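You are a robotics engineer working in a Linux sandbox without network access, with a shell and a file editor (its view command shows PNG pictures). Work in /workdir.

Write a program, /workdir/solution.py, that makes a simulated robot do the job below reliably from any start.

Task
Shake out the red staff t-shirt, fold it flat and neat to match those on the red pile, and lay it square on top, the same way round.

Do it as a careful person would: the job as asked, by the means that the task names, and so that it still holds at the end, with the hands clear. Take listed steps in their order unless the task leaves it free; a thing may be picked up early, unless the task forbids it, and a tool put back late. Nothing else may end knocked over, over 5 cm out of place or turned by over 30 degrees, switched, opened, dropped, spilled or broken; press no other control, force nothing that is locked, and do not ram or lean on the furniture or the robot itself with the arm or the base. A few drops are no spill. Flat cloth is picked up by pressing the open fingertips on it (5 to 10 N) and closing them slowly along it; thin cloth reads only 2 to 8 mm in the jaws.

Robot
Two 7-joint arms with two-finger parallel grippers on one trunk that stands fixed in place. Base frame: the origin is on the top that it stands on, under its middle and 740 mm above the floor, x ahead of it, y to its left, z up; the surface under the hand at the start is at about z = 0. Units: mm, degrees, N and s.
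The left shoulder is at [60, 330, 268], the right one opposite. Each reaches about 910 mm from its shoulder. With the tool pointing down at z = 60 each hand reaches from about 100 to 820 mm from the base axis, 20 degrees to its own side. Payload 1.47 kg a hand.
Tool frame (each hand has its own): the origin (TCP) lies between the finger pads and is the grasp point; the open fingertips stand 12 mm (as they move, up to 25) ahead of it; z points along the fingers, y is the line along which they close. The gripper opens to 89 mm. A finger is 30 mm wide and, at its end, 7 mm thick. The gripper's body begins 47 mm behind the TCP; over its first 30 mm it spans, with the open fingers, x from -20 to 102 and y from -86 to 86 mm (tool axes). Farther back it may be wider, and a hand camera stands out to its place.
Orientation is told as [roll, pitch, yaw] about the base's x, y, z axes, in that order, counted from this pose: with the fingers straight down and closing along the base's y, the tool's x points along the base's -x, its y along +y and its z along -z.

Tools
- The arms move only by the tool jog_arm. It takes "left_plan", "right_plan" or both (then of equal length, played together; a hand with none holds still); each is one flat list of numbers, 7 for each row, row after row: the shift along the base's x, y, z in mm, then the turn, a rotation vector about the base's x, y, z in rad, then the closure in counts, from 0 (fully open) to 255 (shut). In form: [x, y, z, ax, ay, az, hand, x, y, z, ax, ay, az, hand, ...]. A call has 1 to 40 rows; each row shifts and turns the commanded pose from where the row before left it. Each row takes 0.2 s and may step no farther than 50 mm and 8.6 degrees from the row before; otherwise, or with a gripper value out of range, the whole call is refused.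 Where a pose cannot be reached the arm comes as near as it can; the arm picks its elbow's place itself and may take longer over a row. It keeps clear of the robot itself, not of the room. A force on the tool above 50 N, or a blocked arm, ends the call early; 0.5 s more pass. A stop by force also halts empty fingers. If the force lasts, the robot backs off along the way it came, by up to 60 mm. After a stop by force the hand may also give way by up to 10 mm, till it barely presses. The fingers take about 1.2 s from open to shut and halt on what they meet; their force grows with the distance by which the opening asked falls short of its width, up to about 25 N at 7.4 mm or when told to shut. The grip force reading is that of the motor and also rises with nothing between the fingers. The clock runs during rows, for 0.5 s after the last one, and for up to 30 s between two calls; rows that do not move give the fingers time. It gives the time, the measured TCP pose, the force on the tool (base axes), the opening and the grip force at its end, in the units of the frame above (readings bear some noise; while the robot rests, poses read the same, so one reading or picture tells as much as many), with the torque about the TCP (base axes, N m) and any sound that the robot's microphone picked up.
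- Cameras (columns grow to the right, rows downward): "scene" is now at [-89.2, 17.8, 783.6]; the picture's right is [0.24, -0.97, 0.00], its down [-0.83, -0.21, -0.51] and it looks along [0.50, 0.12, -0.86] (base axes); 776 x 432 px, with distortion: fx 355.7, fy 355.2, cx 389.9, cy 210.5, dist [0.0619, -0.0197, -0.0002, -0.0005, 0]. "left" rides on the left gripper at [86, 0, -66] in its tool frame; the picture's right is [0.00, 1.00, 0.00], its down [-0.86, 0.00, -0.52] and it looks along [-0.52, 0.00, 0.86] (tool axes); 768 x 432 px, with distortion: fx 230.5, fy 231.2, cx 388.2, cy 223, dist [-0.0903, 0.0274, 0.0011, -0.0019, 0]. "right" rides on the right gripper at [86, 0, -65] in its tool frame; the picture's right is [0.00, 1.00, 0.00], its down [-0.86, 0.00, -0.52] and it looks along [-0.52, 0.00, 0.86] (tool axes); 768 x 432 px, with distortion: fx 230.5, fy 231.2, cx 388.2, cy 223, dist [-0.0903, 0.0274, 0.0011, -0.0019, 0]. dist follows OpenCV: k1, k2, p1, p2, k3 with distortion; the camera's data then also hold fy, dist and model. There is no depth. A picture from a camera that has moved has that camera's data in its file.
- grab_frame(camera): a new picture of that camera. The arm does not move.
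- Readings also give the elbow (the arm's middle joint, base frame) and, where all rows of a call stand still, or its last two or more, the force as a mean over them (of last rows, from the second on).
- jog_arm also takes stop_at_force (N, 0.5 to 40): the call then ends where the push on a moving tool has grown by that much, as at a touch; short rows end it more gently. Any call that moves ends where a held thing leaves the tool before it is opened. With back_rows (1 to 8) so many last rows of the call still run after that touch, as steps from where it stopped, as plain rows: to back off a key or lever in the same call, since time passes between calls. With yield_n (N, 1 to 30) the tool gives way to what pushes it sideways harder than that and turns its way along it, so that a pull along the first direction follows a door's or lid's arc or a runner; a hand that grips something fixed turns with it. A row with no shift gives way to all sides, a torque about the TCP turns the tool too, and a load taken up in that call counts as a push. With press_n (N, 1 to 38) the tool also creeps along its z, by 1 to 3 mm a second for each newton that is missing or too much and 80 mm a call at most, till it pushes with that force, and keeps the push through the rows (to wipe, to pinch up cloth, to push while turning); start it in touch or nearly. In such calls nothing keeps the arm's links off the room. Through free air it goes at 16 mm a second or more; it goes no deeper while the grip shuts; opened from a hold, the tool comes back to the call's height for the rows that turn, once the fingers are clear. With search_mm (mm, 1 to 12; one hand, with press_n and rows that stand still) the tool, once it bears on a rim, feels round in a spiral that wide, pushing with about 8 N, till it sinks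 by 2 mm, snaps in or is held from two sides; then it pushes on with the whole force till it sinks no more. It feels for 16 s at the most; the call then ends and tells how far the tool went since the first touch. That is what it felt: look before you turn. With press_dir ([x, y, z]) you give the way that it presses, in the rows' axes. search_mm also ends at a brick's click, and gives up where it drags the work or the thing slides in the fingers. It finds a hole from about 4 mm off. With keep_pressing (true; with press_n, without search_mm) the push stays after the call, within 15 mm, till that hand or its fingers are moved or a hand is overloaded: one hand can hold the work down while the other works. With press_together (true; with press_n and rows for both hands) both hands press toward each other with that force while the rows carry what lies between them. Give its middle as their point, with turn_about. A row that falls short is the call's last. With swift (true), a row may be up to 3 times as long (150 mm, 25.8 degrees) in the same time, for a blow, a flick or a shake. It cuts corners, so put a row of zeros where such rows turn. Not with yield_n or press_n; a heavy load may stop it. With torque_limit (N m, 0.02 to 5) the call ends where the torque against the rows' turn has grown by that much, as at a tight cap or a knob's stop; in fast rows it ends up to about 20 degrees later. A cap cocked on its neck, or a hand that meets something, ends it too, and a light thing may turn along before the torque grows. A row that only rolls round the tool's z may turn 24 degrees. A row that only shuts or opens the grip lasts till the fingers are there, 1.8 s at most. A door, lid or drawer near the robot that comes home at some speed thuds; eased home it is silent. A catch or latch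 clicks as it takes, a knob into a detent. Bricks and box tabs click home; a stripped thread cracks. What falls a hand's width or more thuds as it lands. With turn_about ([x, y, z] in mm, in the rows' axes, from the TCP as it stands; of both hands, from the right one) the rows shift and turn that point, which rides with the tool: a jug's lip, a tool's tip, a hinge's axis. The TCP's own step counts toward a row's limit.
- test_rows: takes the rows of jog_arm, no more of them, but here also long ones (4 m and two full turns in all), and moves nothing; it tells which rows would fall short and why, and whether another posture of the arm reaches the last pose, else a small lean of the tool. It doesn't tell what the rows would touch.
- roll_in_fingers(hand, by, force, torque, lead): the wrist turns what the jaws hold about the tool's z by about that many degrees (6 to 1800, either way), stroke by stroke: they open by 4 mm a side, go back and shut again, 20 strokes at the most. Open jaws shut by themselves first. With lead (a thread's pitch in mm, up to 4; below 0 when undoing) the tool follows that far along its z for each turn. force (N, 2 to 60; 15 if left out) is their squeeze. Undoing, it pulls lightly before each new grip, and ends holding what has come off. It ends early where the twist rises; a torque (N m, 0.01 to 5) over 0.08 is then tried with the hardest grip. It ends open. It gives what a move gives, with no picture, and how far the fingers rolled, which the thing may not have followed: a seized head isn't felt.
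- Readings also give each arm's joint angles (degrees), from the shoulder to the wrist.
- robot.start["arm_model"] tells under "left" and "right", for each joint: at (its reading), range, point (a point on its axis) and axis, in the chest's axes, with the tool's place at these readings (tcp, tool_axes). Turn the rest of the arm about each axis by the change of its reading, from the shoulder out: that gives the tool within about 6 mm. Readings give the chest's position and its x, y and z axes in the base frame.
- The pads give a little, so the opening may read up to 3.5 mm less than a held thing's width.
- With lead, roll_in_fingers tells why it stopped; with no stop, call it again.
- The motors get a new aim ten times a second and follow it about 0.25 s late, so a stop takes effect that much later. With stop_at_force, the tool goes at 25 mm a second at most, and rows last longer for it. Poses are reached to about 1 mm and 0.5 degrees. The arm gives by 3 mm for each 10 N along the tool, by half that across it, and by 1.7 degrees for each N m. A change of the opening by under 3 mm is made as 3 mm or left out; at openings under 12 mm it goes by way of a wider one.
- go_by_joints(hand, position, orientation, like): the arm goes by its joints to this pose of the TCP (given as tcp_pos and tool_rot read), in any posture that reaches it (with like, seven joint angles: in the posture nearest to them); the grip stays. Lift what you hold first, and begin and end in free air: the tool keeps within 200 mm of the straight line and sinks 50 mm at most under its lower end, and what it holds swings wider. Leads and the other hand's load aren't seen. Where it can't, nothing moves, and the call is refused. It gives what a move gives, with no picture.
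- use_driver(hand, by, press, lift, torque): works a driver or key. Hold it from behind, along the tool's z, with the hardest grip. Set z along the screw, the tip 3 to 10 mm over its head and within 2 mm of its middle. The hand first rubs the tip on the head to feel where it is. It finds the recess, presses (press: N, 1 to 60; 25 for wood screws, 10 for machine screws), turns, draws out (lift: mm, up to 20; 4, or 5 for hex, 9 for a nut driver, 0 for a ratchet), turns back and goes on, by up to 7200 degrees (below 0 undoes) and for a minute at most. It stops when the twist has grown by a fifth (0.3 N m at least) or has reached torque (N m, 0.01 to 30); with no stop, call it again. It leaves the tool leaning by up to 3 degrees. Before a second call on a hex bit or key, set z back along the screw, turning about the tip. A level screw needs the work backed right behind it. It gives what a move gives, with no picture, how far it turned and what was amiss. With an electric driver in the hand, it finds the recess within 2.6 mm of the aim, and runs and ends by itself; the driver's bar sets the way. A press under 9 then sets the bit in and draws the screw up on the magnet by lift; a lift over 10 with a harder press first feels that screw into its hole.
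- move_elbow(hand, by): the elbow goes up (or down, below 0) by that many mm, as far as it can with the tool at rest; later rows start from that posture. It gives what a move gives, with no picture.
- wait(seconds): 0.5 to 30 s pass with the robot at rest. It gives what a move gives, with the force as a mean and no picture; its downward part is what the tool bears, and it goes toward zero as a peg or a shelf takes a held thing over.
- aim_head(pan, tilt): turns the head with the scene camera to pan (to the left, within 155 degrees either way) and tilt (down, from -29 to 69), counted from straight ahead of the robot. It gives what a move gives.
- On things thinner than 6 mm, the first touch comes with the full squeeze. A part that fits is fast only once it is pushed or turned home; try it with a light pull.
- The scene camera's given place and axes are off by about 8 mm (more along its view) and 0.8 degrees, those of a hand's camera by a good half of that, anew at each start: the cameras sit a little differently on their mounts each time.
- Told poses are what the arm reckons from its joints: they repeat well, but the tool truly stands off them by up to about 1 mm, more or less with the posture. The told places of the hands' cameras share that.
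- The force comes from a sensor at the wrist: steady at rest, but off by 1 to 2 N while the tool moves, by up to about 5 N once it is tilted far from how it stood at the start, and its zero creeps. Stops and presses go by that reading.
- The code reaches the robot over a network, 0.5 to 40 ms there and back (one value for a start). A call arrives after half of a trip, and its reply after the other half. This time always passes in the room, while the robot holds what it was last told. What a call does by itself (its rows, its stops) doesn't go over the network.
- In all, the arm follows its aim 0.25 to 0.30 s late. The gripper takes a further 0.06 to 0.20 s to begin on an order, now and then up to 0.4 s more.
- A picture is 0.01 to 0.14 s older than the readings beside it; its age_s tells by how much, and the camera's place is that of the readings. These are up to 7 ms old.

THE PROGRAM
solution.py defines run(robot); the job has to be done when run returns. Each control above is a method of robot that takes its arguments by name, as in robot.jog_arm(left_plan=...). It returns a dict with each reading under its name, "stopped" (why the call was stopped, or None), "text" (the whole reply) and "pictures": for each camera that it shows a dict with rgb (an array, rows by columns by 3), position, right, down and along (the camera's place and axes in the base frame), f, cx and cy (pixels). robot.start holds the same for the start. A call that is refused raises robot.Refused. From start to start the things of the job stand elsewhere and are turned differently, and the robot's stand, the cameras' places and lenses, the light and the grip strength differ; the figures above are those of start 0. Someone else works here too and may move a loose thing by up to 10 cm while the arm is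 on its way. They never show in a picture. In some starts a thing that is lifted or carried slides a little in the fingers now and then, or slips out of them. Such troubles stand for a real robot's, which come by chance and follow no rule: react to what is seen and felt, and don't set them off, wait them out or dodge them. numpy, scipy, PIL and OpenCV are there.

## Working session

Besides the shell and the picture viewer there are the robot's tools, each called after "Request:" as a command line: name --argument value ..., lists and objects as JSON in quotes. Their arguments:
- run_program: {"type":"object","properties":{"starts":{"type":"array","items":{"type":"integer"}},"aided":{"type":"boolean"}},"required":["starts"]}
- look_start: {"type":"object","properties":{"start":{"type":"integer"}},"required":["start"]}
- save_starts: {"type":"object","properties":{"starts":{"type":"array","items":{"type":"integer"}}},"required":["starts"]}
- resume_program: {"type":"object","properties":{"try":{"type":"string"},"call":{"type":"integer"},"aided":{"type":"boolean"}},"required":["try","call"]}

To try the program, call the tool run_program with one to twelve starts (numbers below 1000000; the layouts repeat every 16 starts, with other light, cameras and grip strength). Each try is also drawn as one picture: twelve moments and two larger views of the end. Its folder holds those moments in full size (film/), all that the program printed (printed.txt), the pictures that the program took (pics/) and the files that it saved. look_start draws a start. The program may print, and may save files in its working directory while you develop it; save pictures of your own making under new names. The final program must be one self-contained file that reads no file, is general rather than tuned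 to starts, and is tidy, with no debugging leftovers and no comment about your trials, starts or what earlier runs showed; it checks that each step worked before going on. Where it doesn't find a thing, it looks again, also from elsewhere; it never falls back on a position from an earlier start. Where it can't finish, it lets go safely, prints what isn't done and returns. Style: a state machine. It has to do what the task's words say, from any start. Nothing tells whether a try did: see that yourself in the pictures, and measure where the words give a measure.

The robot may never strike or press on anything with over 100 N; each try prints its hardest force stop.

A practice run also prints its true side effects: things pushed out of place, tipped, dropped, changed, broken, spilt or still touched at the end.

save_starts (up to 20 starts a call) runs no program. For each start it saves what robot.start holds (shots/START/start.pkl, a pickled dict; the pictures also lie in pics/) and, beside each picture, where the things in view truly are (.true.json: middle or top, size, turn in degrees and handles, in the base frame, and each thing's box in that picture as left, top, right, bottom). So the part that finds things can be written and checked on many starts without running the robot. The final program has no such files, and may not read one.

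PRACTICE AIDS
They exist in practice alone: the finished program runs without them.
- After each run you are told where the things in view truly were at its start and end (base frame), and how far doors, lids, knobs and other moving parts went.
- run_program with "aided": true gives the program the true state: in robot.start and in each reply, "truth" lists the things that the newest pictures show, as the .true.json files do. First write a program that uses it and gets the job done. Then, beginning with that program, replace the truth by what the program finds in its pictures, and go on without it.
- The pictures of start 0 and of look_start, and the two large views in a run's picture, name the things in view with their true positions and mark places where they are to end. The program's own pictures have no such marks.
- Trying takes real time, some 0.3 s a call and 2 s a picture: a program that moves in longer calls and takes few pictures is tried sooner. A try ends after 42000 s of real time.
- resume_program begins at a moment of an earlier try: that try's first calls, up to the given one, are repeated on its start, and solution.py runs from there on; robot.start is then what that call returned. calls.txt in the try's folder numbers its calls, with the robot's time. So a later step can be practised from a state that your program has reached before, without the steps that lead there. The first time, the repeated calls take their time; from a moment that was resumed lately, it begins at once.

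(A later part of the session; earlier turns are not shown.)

```bash
cd /workdir && ls && ls runs | tail -5 && ls runs/043* | head -40 && wc -l dev/*.py final_v8.py
```

```text
dev
dev_v1
dev_v2
dev_v3
dev_v4
dev_v5
dev_v6
dev_v7
dev_v8
final_v8.py
pics
runs
shots
solution.py
start0
tools
viz
043_start297
043_start298
043_start299
043_start300
043_start305
runs/043_start290:
calls.txt
film
film.png
log.txt
pics
printed.txt
solution.py

runs/043_start291:
calls.txt
film
film.png
log.txt
pics
printed.txt
solution.py

runs/043_start292:
calls.txt
film
film.png
log.txt
pics
printed.txt
solution.py

runs/043_start293:
calls.txt
film
film.png
log.txt
pics
printed.txt
solution.py

runs/043_start294:
calls.txt
film
film.png
   137 dev/arms.py
   157 dev/base.py
    24 dev/build.py
  1025 dev/core.py
    29 dev/e1.py
     3 dev/e2.py
    33 dev/e3.py
    12 dev/e4.py
    15 dev/e5.py
     7 dev/e6.py
    10 dev/e7.py
    32 dev/exp.py
    73 dev/fake.py
   522 dev/job.py
   888 dev/last_dev.py
     4 dev/mk.py
   209 dev/see.py
    18 dev/t1.py
    15 dev/t10.py
    18 dev/t11.py
    22 dev/t12.py
    22 dev/t13.py
    11 dev/t14.py
    28 dev/t15.py
    24 dev/t16.py
    21 dev/t17.py
    31 dev/t18.py
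    11 dev/t2.py
    12 dev/t3.py
    21 dev/t4.py
    17 dev/t5.py
    11 dev/t6.py
    18 dev/t7.py
    17 dev/t8.py
    11 dev/t9.py
    49 dev/x.py
   996 final_v8.py
  4553 total
```

```bash
cd /workdir && cat dev/job.py
```

```text
# ----------------------------------------------------------------- the job

PARK = {"left": vec(280, 330, 380), "right": vec(330, -420, 380)}
ELBOW_OUT = {"left": [42, -54, -20, 129, -17, 103, -154], "right": [49, -54, -36, 122, -29, 104, -162]}
TABLE_GAZES = ((0, 55), (-35, 50), (35, 50))
CURTAIN_GAZE = (0, 36)
SURVEY_VIEWS = ((0, 110, 340, 90), (-130, 0, 300, 0), (-60, -60, 300, -90), (-110, 50, 220, 45))
HANG_YAWS = (-80, -115, -145, -55, -80, -115, -145, -80)     # turns that may bring the lowest corner to lie flat
BEFORE_PINCH = 27.0     # height of the TCP over flat cloth at which open fingertips are about to touch it
FLAT_CORNER = 104       # angle that a corner fills at the least if it is not folded over
BLUNT_CORNER = 135      # angle beyond which the hem bulges out past the corner
CORNER_THICKNESS = 5.8  # opening of the jaws with one corner in them, at the most
CORNER_DEPTH = 370      # how far the hem's free corner hangs under the held one, even where it curls out of sight
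MOST_SETBACKS = 6


def note(*a): pass
VAR = {}


class Job:
    """Each state is a method that returns the next state."""

    def __init__(self, robot):
        self.arms = Arms(robot)
        self.pile = None
        self.sighting = None        # the pile as the head's camera last saw it
        self.gaze = TABLE_GAZES[0]
        self.length = None          # how far the shirt hangs down from the right hand
        self.span = None            # distance between the hands at which the cloth is about to be taut
        self.handle = None          # where the shirt can be taken up again while it lies flat
        self.lays = 0               # tries at the first corner from the present hold
        self.corner_tries = 0       # tries at the second
        self.setbacks = 0

    def run(self):
        state = self.survey
        while state is not None:
            note("==", state.__name__)
            try:
                state = state()
            except (Setback, self.arms.robot.Refused) as trouble:
                print(f"{state.__name__}: {trouble}")
                note("setback", trouble)
                if state == self.give_up:
                    return
                self.setbacks += 1
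                state = self.recover if self.setbacks <= VAR.get("most", MOST_SETBACKS) else self.give_up

    # ---- shared steps

    def both(self, waypoints, **options):
        """Carries the shirt along waypoints(hand, side)."""
        self.arms.carry({h: waypoints(h, SIDE[h]) for h in HANDS}, **options)

    def park(self):
        """Takes the open hands out of the way, with the elbows turned outward."""
        arms = self.arms
        arms.move({h: [Pose(arms.pos(h) + max(0, 250 - arms.pos(h)[2]) * UP, grip=OPEN),
                       Pose(rot=tool(100 * SIDE[h])) if arms.turned(h) else Pose(),
                       Pose(PARK[h], tool())] for h in HANDS})
        for hand in HANDS:
            if np.abs(arms.joints(hand) - ELBOW_OUT[hand]).max() > 10:
                arms.swing(hand, PARK[hand], 0, ELBOW_OUT[hand])

    def let_go(self, away, grip=120):
        arms = self.arms
        arms.move({h: [Pose(grip=grip), Pose(arms.pos(h) + away)] for h in HANDS})

    def pinch_flat(self, spots, yaws, grip):
        """Pinches flat cloth at a spot for each hand. A hand that comes up empty tries again, wider open."""
        arms, empty = self.arms, list(spots)
        for wider in (0, 20, 40):
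            arms.move({h: [Pose(spots[h] + (60 if wider else 200) * UP, tool(yaws[h]), grip - wider),
                           Pose(spots[h] + BEFORE_PINCH * UP)] for h in empty})
            arms.pinch(empty)
            empty = [h for h in spots if not arms.holds(h)]
            if not empty:
                self.handle = None
                return
        self.let_go(100 * UP, grip)
        raise Setback("the flat shirt could not be pinched")

    def stretch(self, most, pull, step):
        """Parts the hands until the cloth between them is taut. Gives their distance."""
        arms = self.arms
        line = arms.pos("left") - arms.pos("right")
        span = np.linalg.norm(line)
        line /= span

        def tension():
            return (arms.force("right") - arms.force("left")) @ line / 2
        while span < most and tension() < pull:
            span += step
            self.both(lambda h, s: Pose(arms.pos(h) + s * step / 2 * line))
        return span

    # ---- finding the pile

    def follow_pile(self):
        """Looks whether the pile has been shifted, and keeps track of it. True if it has."""
        before = self.sighting
        now = find_pile(self.arms.look_ahead(*self.gaze), before.logo, 220)
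        note("follow", now and (np.round(now.logo - before.logo), round(now.azimuth - before.azimuth, 1),
                                round(now.length - before.length), round(now.width - before.width)))
        if now is None or max(abs(now.length - before.length), abs(now.width - before.width)) > 20:
            return False
        if np.linalg.norm(now.logo - before.logo) < 4 and abs(wrap(now.azimuth - before.azimuth)) < 2:
            return False
        self.pile, self.sighting = self.pile.shifted(before, now), now
        return True

    def survey(self):
        """Finds the pile, feels its height, and learns on it how the right hand's camera sits."""
        arms = self.arms
        self.park()
        for self.gaze in TABLE_GAZES:
            rough = find_pile(arms.look_ahead(*self.gaze), vec(450, 0, 35), 550)
            if rough is not None:
                break
        else:
            raise Setback("the pile is not in sight")
        arms.mount_errors.clear()
        cams = []
        for along, across, up, turn in SURVEY_VIEWS:
            arms.move({"right": camera_over(rough.at(along, across, up), wrap(rough.azimuth) + turn)})
            cams.append(arms.look("right"))
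        arms.move({"right": Pose(rough.at(0, 0, 50), grip=SHUT)})
        arms.touch(["right"], 4)
        near = vec(*rough.logo[:2], arms.pos("right")[2] - TIP)
        self.park()
        marks = [find_logo(cam, near, 150) for cam in cams]
        if any(mark is None or np.linalg.norm(mark - near) > 50 for mark in marks):
            raise Setback("the pile was not where it had been seen")
        error = mount_error(cams, marks, near[2])
        sightings = [find_pile(remounted(cam, error), near, 150) for cam in cams[:2]]
        if None in sightings:
            raise Setback("the pile could not be measured")
        self.pile, self.sighting = Pile.between(sightings), rough
        note("pile", self.pile, "error", np.round(error * [57, 57, 57, 1, 1, 1], 2))
        if self.follow_pile():
            self.pile = None
            raise Setback("the pile was shifted while it was measured")
        arms.mount_errors["right"] = error
        return self.grab

    # ---- opening the shirt

    def find_heap(self, cam):
        """The middle of the loose shirt, a spot on its top, and the yaw at which to take it.

        Both are counted from the heap's longest tail, so that they turn with the heap.
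        """
        view = View.flat(cam, vec(400, 0, 55), 0, (330, 520), 3.0)
        heap = loose_cloth(cam, view, self.pile, 8000)
        inner = [] if heap is None else view.points[~view.grown(~heap, 15)]
        if len(inner) == 0:
            return None
        middle = view.centre(heap)
        offsets = view.points[heap] - middle
        radii = np.linalg.norm(offsets, axis=1)
        tail = azimuth_of(offsets[radii > radii.max() - 8].mean(0))
        away = level(tail - 129)
        spot = middle + 0.55 * (offsets @ away).max() * away
        yaw = (tail + 112 + 130) % 180 - 130
        return middle, inner[np.argmin(np.linalg.norm(inner - spot, axis=1))], yaw

    def grab(self):
        """Takes the heap by its top. Where the jaws come up empty they go lower, and at last they pinch."""
        arms = self.arms
        found = next(filter(None, (self.find_heap(arms.look_ahead(*gaze)) for gaze in TABLE_GAZES)), None)
        if found is None:
            raise Setback("the shirt is not in sight")
        arms.swing_elbow_up("right", vec(*found[0][:2], 300), 0)
        self.lays = self.corner_tries = 0
        for height in (98, 65):
            arms.move({"right": Pose(vec(*found[0][:2], 300), tool(0, -5), OPEN)})
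            found = self.find_heap(arms.look("right"))
            if found is None:
                raise Setback("the shirt is no longer where it was seen")
            _, (x, y, _), yaw = found
            note("heap", found[0].round(), found[1].round(), round(yaw))
            arms.move({"right": [Pose(vec(x, y, 200), tool(yaw)), Pose(vec(x, y, height)), Pose(grip=SHUT)]})
            if arms.holds("right"):
                return self.hang
        self.pinch_flat({"right": vec(x, y, 5)}, {"right": yaw}, 130)
        return self.hang

    def take_up(self):
        """Takes up the flat shirt again near its neck."""
        arms, spot = self.arms, self.handle
        self.handle = None
        arms.swing_elbow_up("right", spot + 250 * UP, 0)
        self.pinch_flat({"right": spot}, {"right": 0}, 150)
        self.lays = self.corner_tries = 0
        return self.hang

    def find_trailing_tip(self, hand, outward, sharp):
        """The tip of the cloth on the table that lies farthest toward `outward`, as seen from close by.

        From there it is looked for toward `sharp`, along which no edge of it runs.
        """
        arms = self.arms
        cam = arms.look_ahead(*TABLE_GAZES[0])
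        view = View.flat(cam, vec(330, 0, 5), 0, (210, 230), 2.0)
        cloth = loose_cloth(cam, view, self.pile, 2000)
        tip = None if cloth is None else find_tip(view, cloth, outward)
        if tip is not None:
            note("trailing", tip.point.round(), round(tip.inward))
            arms.carry({hand: Pose(tip.point + 15 * level(outward) + 120 * UP, tool(outward), 80)})
            view = View.flat(arms.look(hand), tip.point, 0, (130, 130), 1.5)
            tip = find_tip(view, cloth_of(view), sharp, tip.point)
        note("tip", tip and (tip.point.round(), round(tip.inward), round(tip.angle)))
        return tip

    def pinch_tip(self, hand, tip):
        """Pinches a corner with the jaws closing across the hem, so that the hem is not gathered."""
        hem = tip.inward - 55 * SIDE[hand]
        spot = tip.point + 17 * level(hem) + 22 * level(hem + 90 * SIDE[hand])
        spot[2] = BEFORE_PINCH
        self.arms.carry({hand: [Pose(spot + 40 * UP, tool(hem + 180), 125), Pose(spot)]})
        return self.arms.pinch([hand])

    def hang(self):
        """Lets the shirt hang from the right hand, and sees how far down it reaches."""
        arms = self.arms
        if self.lays == len(HANG_YAWS):
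            raise Setback("no corner could be taken from this hold")
        turn, halfway, top = HANG_YAWS[self.lays], vec(300, 40, 500), vec(290, 40, 800)
        self.lays += 1
        arms.carry({"right": [Pose(vec(*arms.pos("right")[:2], 400)), Pose(halfway, tool(turn))],
                    "left": [Pose(vec(330, 350, 300), tool(90), 80), Pose(vec(400, 380, 250), tool(140))]})
        if self.lays > 1:
            arms.swing_elbow_up("right", halfway, turn)
        arms.carry({"right": [Pose(top, tool(turn, 70, 45)), Pose()],
                    "left": [Pose(vec(420, 380, 150), tool(180, 50, -100)), Pose()]}, rows=3)
        found = lowest_tip(arms.look("left"), self.pile, top + vec(15, 15), level(0), 200)
        if found is None:
            raise Setback("the shirt does not hang from the hand")
        self.length = np.clip(top[2] - found[1], 400, 740)
        note("hang", found[0].round(), round(self.length))
        return self.first_corner

    def first_corner(self):
        """Draws the hanging shirt's lowest corner over the table, for the left hand to take."""
        arms, heading, turn = self.arms, -48, HANG_YAWS[self.lays - 1]
        start = vec(225, 85, self.length + 15)
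        end = start + 370 * level(heading) - 225 * UP
        arms.carry({"right": [Pose(p, reaching("right", p, turn, least, 45)) for p, least in
                              ((start + 40 * UP, 50), (start, 45), (end, 10))],
                    "left": [Pose(vec(330, 370, 250), tool(130)), Pose(), Pose()]})
        tip = self.find_trailing_tip("left", heading + 180, heading + 164)
        choosy = self.lays < len(HANG_YAWS) / 2
        if tip is None or choosy and tip.angle < FLAT_CORNER:
            return self.hang
        tip.point += np.clip(tip.angle - BLUNT_CORNER, 0, 30) * level(tip.inward + 70)
        if not self.pinch_tip("left", tip):
            arms.carry({"left": Pose(arms.pos("left") + 30 * UP, grip=80)})
            return self.hang
        arms.carry({"left": Pose(vec(300, 100, 250)), "right": Pose(vec(400, -220, 480), tool())})
        note("first width", arms.width("left"))
        if arms.width("left") > CORNER_THICKNESS:
            return self.drop_corner
        self.span = self.length - 100
        return self.second_corner

    def drop_corner(self):
        """The left hand has caught more than a corner, and lets go of it."""
        arms = self.arms
        arms.carry({"left": [Pose(vec(300, 100, 200), tool(90)), Pose(grip=80), Pose(vec(280, 250, 300))],
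                    "right": [Pose(vec(340, -80, 500), tool()), Pose(), Pose()]})
        return self.hang

    def second_corner(self):
        """The shirt hangs stretched between the hands. The right one changes over to its lowest tip."""
        arms, span = self.arms, self.span

        def curtain(x, left_y, z):
            ends = {"left": vec(x, left_y, z), "right": vec(x, left_y - np.sqrt(span ** 2 - 50 ** 2), z + 50)}
            return {h: Pose(ends[h], reaching(h, ends[h], yaw)) for h, yaw in (("left", 90), ("right", 0))}
        arms.carry(curtain(440, span / 2, 620))
        span = self.stretch(820, pull=1.4, step=20) - 10
        left = arms.pos("left")
        found = lowest_tip(arms.look_ahead(*CURTAIN_GAZE), self.pile, vec(425, 0, 700), level(90), 450, bias=0.6)
        note("curtain", round(span), found and (found[0].round(), "depth", round(left[2] - found[0][2])))
        depth = 0 if found is None else left[2] - found[0][2]
        if depth < 275 and self.corner_tries == 0 and self.lays < len(HANG_YAWS) / 2:
            return self.drop_corner
        if depth < 220:
            raise Setback("no corner hangs down between the hands")
        aside, depth = np.clip(left[1] - found[0][1], 120, 300), max(depth, CORNER_DEPTH)
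        path = [curtain(x, aside, depth + z) for x, z in ((240, 95), (195, 40), (260, -10), (520, -185))]
        self.both(lambda h, s: [poses[h] for poses in path])
        drop = self.pile.at(0, 0, 100)
        arms.carry({"right": [Pose(drop), Pose(grip=60), Pose(drop + vec(-40, 0, 150))]})
        arms.swing_elbow_up("right", vec(420, -250, 290), -130)
        self.corner_tries += 1
        for _ in range(2):
            tip = self.find_trailing_tip("right", 155, 155)
            if tip is not None and self.pinch_tip("right", tip):
                return self.shake_out
            arms.carry({"right": [Pose(arms.pos("right") + 100 * UP, grip=80), Pose(vec(420, -250, 290), tool(-130))]})
        raise Setback("the second corner could not be pinched")

    def shake_out(self):
        """Holds the shirt up, shakes it, and sees whether it hangs open from its hem."""
        arms = self.arms
        arms.carry({"left": [Pose(vec(400, 200, 350), tool(90, 10)), Pose(vec(330, 178, 760), tool(70, 55))],
                    "right": [Pose(vec(330, -130, 350), tool(-120, 10)), Pose(vec(330, -178, 760), tool(-70, 55))]})
        self.span = self.stretch(500, pull=2.6, step=10)
        up = {h: arms.pos(h) for h in HANDS}
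        self.both(lambda h, s: [Pose(up[h] - 110 * UP), Pose(), Pose(up[h]), Pose()] * 2, step=150, swift=True)
        fill = fill_under(arms.look_ahead(*CURTAIN_GAZE), up["left"], up["right"])
        note("open", round(self.span), round(fill, 2))
        if self.span < 500 and fill > 0.9:
            return self.spread
        if self.corner_tries >= 2:
            raise Setback("the shirt would not hang open")
        self.span -= 10
        return self.second_corner

    # ---- folding

    def abreast(self, middle, half, turn, path, **options):
        """Carries the shirt along the pile's length, one hand on each side of the line `middle`.

        The path gives (along, up) of the fingertips: once for both, or the left's and then the right's.
        """
        def waypoints(hand, side):
            places = [p[:2] if hand == "left" else p[-2:] for p in path]
            tips = [self.pile.at(along, middle + side * half, up) for along, up in places]
            yaw = wrap(self.pile.azimuth + 180) + side * turn
            return [fingertips(tip, reaching(hand, tip + TIP * UP, yaw)) for tip in tips]
        self.both(waypoints, **options)

    def yaw_in_file(self, hand):
        return wrap(self.pile.azimuth + (180 if hand == "left" else 0))

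    def in_file(self, path, toward=None, **options):
        """Carries the shirt with the left hand at the folded end and the right one at the shoulder.

        The path gives the left fingertips' along, across and up, and the least lean. Pairs are (left, right).
        """
        def waypoint(hand, place):
            along, across, up, lean = (np.broadcast_to(value, 2)[HANDS.index(hand)] for value in place)
            tip = self.pile.at(along + (self.span if hand == "right" else 0), across, up)
            return fingertips(tip, reaching(hand, tip + TIP * UP, self.yaw_in_file(hand), int(lean), toward))
        self.both(lambda h, s: [waypoint(h, place) for place in path], **options)

    def look_down(self, along, across):
        """A picture of the shirt from above. The left hand waits beside it."""
        pile, yaw = self.pile, wrap(self.pile.azimuth + 90)
        self.arms.swing_elbow_up("left", pile.at(-90, 420, 200), wrap(pile.azimuth - 90))
        self.arms.swing_elbow_up("right", camera_over(pile.at(along, across, 330), yaw).pos, yaw)
        return self.arms.look("right")

    def cloth_on_line(self, cam, middle, azimuth, reach):
        """Where the cloth begins and ends on a level line, counted from its middle."""
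        view = View.flat(cam, middle, azimuth, (reach, 12), 1.5)
        strips = view.blobs(view.opened(view.red, 6), 400)
        if not strips:
            raise Setback("the shirt does not lie where it was laid")
        return view.s[strips[0]].min(), view.s[strips[0]].max()

    def spread(self):
        """Lays the shirt half on the pile, with its top tucked under and its hem over the table's edge."""
        table, half = -self.pile.centre[2], self.span / 2 - 4
        self.abreast(440, half, 80, [(-190, 640)])
        self.follow_pile()
        self.abreast(136, half, 80, [(0, 680), (45, 670), (55, 625), (180, 520), (160, 488),
                                     (-298, 61, -298, 81), (-323, 30 + table, -323, 21)], step=40)
        self.let_go(120 * UP, 100)
        return self.fold_in_half

    def fold_in_half(self):
        """Lifts the shirt by its waist and lays it down doubled, with the chest on top."""
        pile, table = self.pile, -self.pile.centre[2]
        logo = find_logo(self.look_down(0, 170), pile.at(10, 125), 150)
        if logo is None:
            self.handle = pile.at(45, 190, table)
            raise Setback("the shirt lies on its face")
        along, across = pile.place_of(logo)
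        note("spread logo", round(along), round(across))
        self.handle = pile.at(along + 20, min(across - 60, 90))
        waist = along - 125
        beside = pile.at(waist, 330, table + 4)
        edge = 330 + self.cloth_on_line(self.arms.look("left"), beside, pile.azimuth - 90, 110)[1]
        near, far = min(across + 198, edge - 28), max(across - 196, edge - 428, 30 - pile.width / 2)
        note("edge", round(edge - across))
        self.pinch_flat({"left": pile.at(waist, near, table), "right": pile.at(waist, far)},
                        {h: wrap(pile.azimuth + 180) + 90 * SIDE[h] for h in HANDS}, 110)
        middle = 97 + (near + far) / 2 - across
        self.abreast(middle, (near - far) / 2, 90, [(-38, 160), (62, 400)])
        half = self.stretch(470, pull=1.2, step=8) / 2
        note("half", round(half))
        self.abreast(middle, half, 90, [(197, 401), (197, 356, 192, 356), (167, 311, 132, 311),
                                        (-103, 46, -138, 46), (-163, 16 + table, -163, 16)], step=35)
        self.let_go(100 * UP - 30 * level(pile.azimuth))
        return self.fold_sides

    def fold_sides(self):
        """Lifts the doubled shirt along the line of its near side's fold, so that this side falls behind."""
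        pile, table = self.pile, -self.pile.centre[2]
        cam = self.look_down(-10, 225)
        logo = find_logo(cam, pile.at(-60, 100, 8), 120)
        if logo is None:
            raise Setback("the doubled shirt does not show its print")
        along, across = pile.place_of(logo)
        self.handle = pile.at(along + 205, across - 80, 5)
        collar = find_collar(cam, logo, pile.azimuth)
        skew = 0 if collar is None else np.clip(pile.place_of(collar)[1] - across, -20, 35)
        line = across + 136 + 0.6 * skew
        fold, shoulder = self.cloth_on_line(cam, pile.at(0, line, table + 10), pile.azimuth, 260)
        note("sheet logo", round(along), round(across), "ends", round(fold), round(shoulder), "skew", collar is not None and round(skew))
        self.span = min(shoulder - fold - 55, 246)
        self.pinch_flat({"left": pile.at(fold + 30, line, table + 7),
                         "right": pile.at(fold + 30 + self.span, line + 5, table + 7)},
                        {h: self.yaw_in_file(h) for h in HANDS}, 85)
        self.in_file([(-135, 200, 200, 0), (-135, 170, 450, 0), (-200, 260, 500, 0), (-330, 350, 500, 10)])
        self.follow_pile()
        return self.lay_on_pile

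    def lay_on_pile(self):
        """Draws the lower side across the pile and turns back over it, so that it lies tucked under."""
        self.in_file([(-200, 240, 522, 0), (-109, 140, 522, 0)])
        self.in_file([(-109, 100, 522, 20), (-109, 78, 478, 46), (-109, -65, 367, 66), (-109, -157, 289, 78),
                      (-115, -102, 265, 76), (-138, (77, 70), 92, 20), (-143, (124, 116), 18, 30)],
                     toward=self.pile.azimuth + 90, step=35)
        self.let_go(60 * UP + 50 * level(self.pile.azimuth - 90), 150)
        return self.pat

    def look_at_top(self):
        """Pictures of the pile's top from its near side and from its folded end."""
        arms, pile, cams = self.arms, self.pile, []
        for along, across, up, turn in ((0, 110, 360, 90), (-150, 0, 300, 0)):
            pose = camera_over(pile.at(along, across, up), wrap(pile.azimuth + turn))
            arms.move({"right": Pose(pose.pos, pose.rot, OPEN)})
            cams.append(arms.look("right"))
        return cams

    def pat(self):
        """Pats down the humps in the folded shirt."""
        arms, pile = self.arms, self.pile
        self.handle = pile.at(130, -95, 20)
        arms.move({"left": Pose(pile.at(-150, 400, 250), grip=OPEN), "right": Pose(pile.at(60, 170, 200))})
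        for _ in range(2):
            humps = humps_in(relief(self.look_at_top(), pile), pile.centre[2] + 30)
            note("humps", [(*map(round, pile.place_of(h)), round(h[2] - pile.centre[2])) for h in humps])
            for hump in humps[:4]:
                over = vec(*hump[:2], pile.centre[2] + 105)
                arms.move({"right": [Pose(over, reaching("right", over, -90), SHUT), Pose(over - 60 * UP)]})
                arms.touch(["right"], 8)
                arms.move({"right": Pose(over)})
        return self.inspect

    def inspect(self):
        """Measures how the folded shirt lies on the pile."""
        pile = self.pile
        cams = self.look_at_top()
        self.park()
        note("end", self.arms.look_ahead(-15, 52) and "")
        sightings = [find_pile(cam, pile.logo + 24 * UP, 150) for cam in cams]
        if None in sightings:
            raise Setback("the folded shirt is not square")
        stack = Pile.between(sightings)
        collar = find_collar(cams[0], stack.logo, pile.azimuth)
        if collar is None:
            raise Setback("the folded shirt does not show its collar")
        growth = np.array([stack.length - pile.length, stack.width - pile.width])
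        flaws = (("overhangs the pile by", max(np.abs(pile.place_of(stack.centre)) + growth / 2), 27),
                 ("has its collar off the middle by", abs(stack.place_of(collar)[1]), 25),
                 ("has a corner that sticks out by", min(jutting(cam, pile, 18) for cam in cams), 15))
        note("packet", np.round(pile.place_of(stack.centre)), growth.round(), [round(f[1]) for f in flaws],
             "logo", np.round(np.subtract(pile.place_of(stack.logo), pile.place_of(pile.logo))), "collar", np.round(pile.place_of(collar)),
             "top", [round(h[2] - pile.centre[2]) for h in humps_in(relief(cams, pile), 0)[:1]])
        for flaw, size, most in flaws:
            if size > most:
                raise Setback(f"the folded shirt {flaw} {size:.0f} mm")
        if humps_in(relief(cams, pile), pile.centre[2] + 45):
            raise Setback("the folded shirt does not lie flat")
        print("The shirt lies folded on the pile.")
        return None

    # ---- setbacks

    def put_down(self):
        """Lowers what the hands hold into a heap beside the pile, and clears the hands."""
        arms = self.arms
        held = [h for h in HANDS if arms.holds(h)]
        if held:
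            spot = self.pile.at(-10, 310)
            places = {h: spot + 135 * SIDE[h] * (len(held) - 1) * level(90) for h in held}

            def above(hand, height):
                pos = vec(*places[hand][:2], height)
                return Pose(pos, reaching(hand, pos, 80 * SIDE[hand]))
            free = {h: Pose(PARK[h], grip=OPEN) for h in HANDS if h not in held}
            if free:
                arms.move({h: [Pose(arms.pos(h) + 100 * UP), pose] for h, pose in free.items()})
            arms.move({h: [above(h, 700), above(h, 110), Pose(grip=120)] for h in held})
        self.park()

    def recover(self):
        """Finds the way back into the work after a setback."""
        if self.pile is None:
            return self.survey
        if self.arms.holds("right") and self.corner_tries == 0 and self.lays < len(HANG_YAWS):
            return self.drop_corner if self.arms.holds("left") else self.hang
        self.put_down()
        self.follow_pile()
        return self.grab if self.handle is None else self.take_up

    def give_up(self):
        print("Not done: the shirt does not lie neatly folded on the pile.")
        self.put_down()
        return None


def run(robot):
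    Job(robot).run()
```

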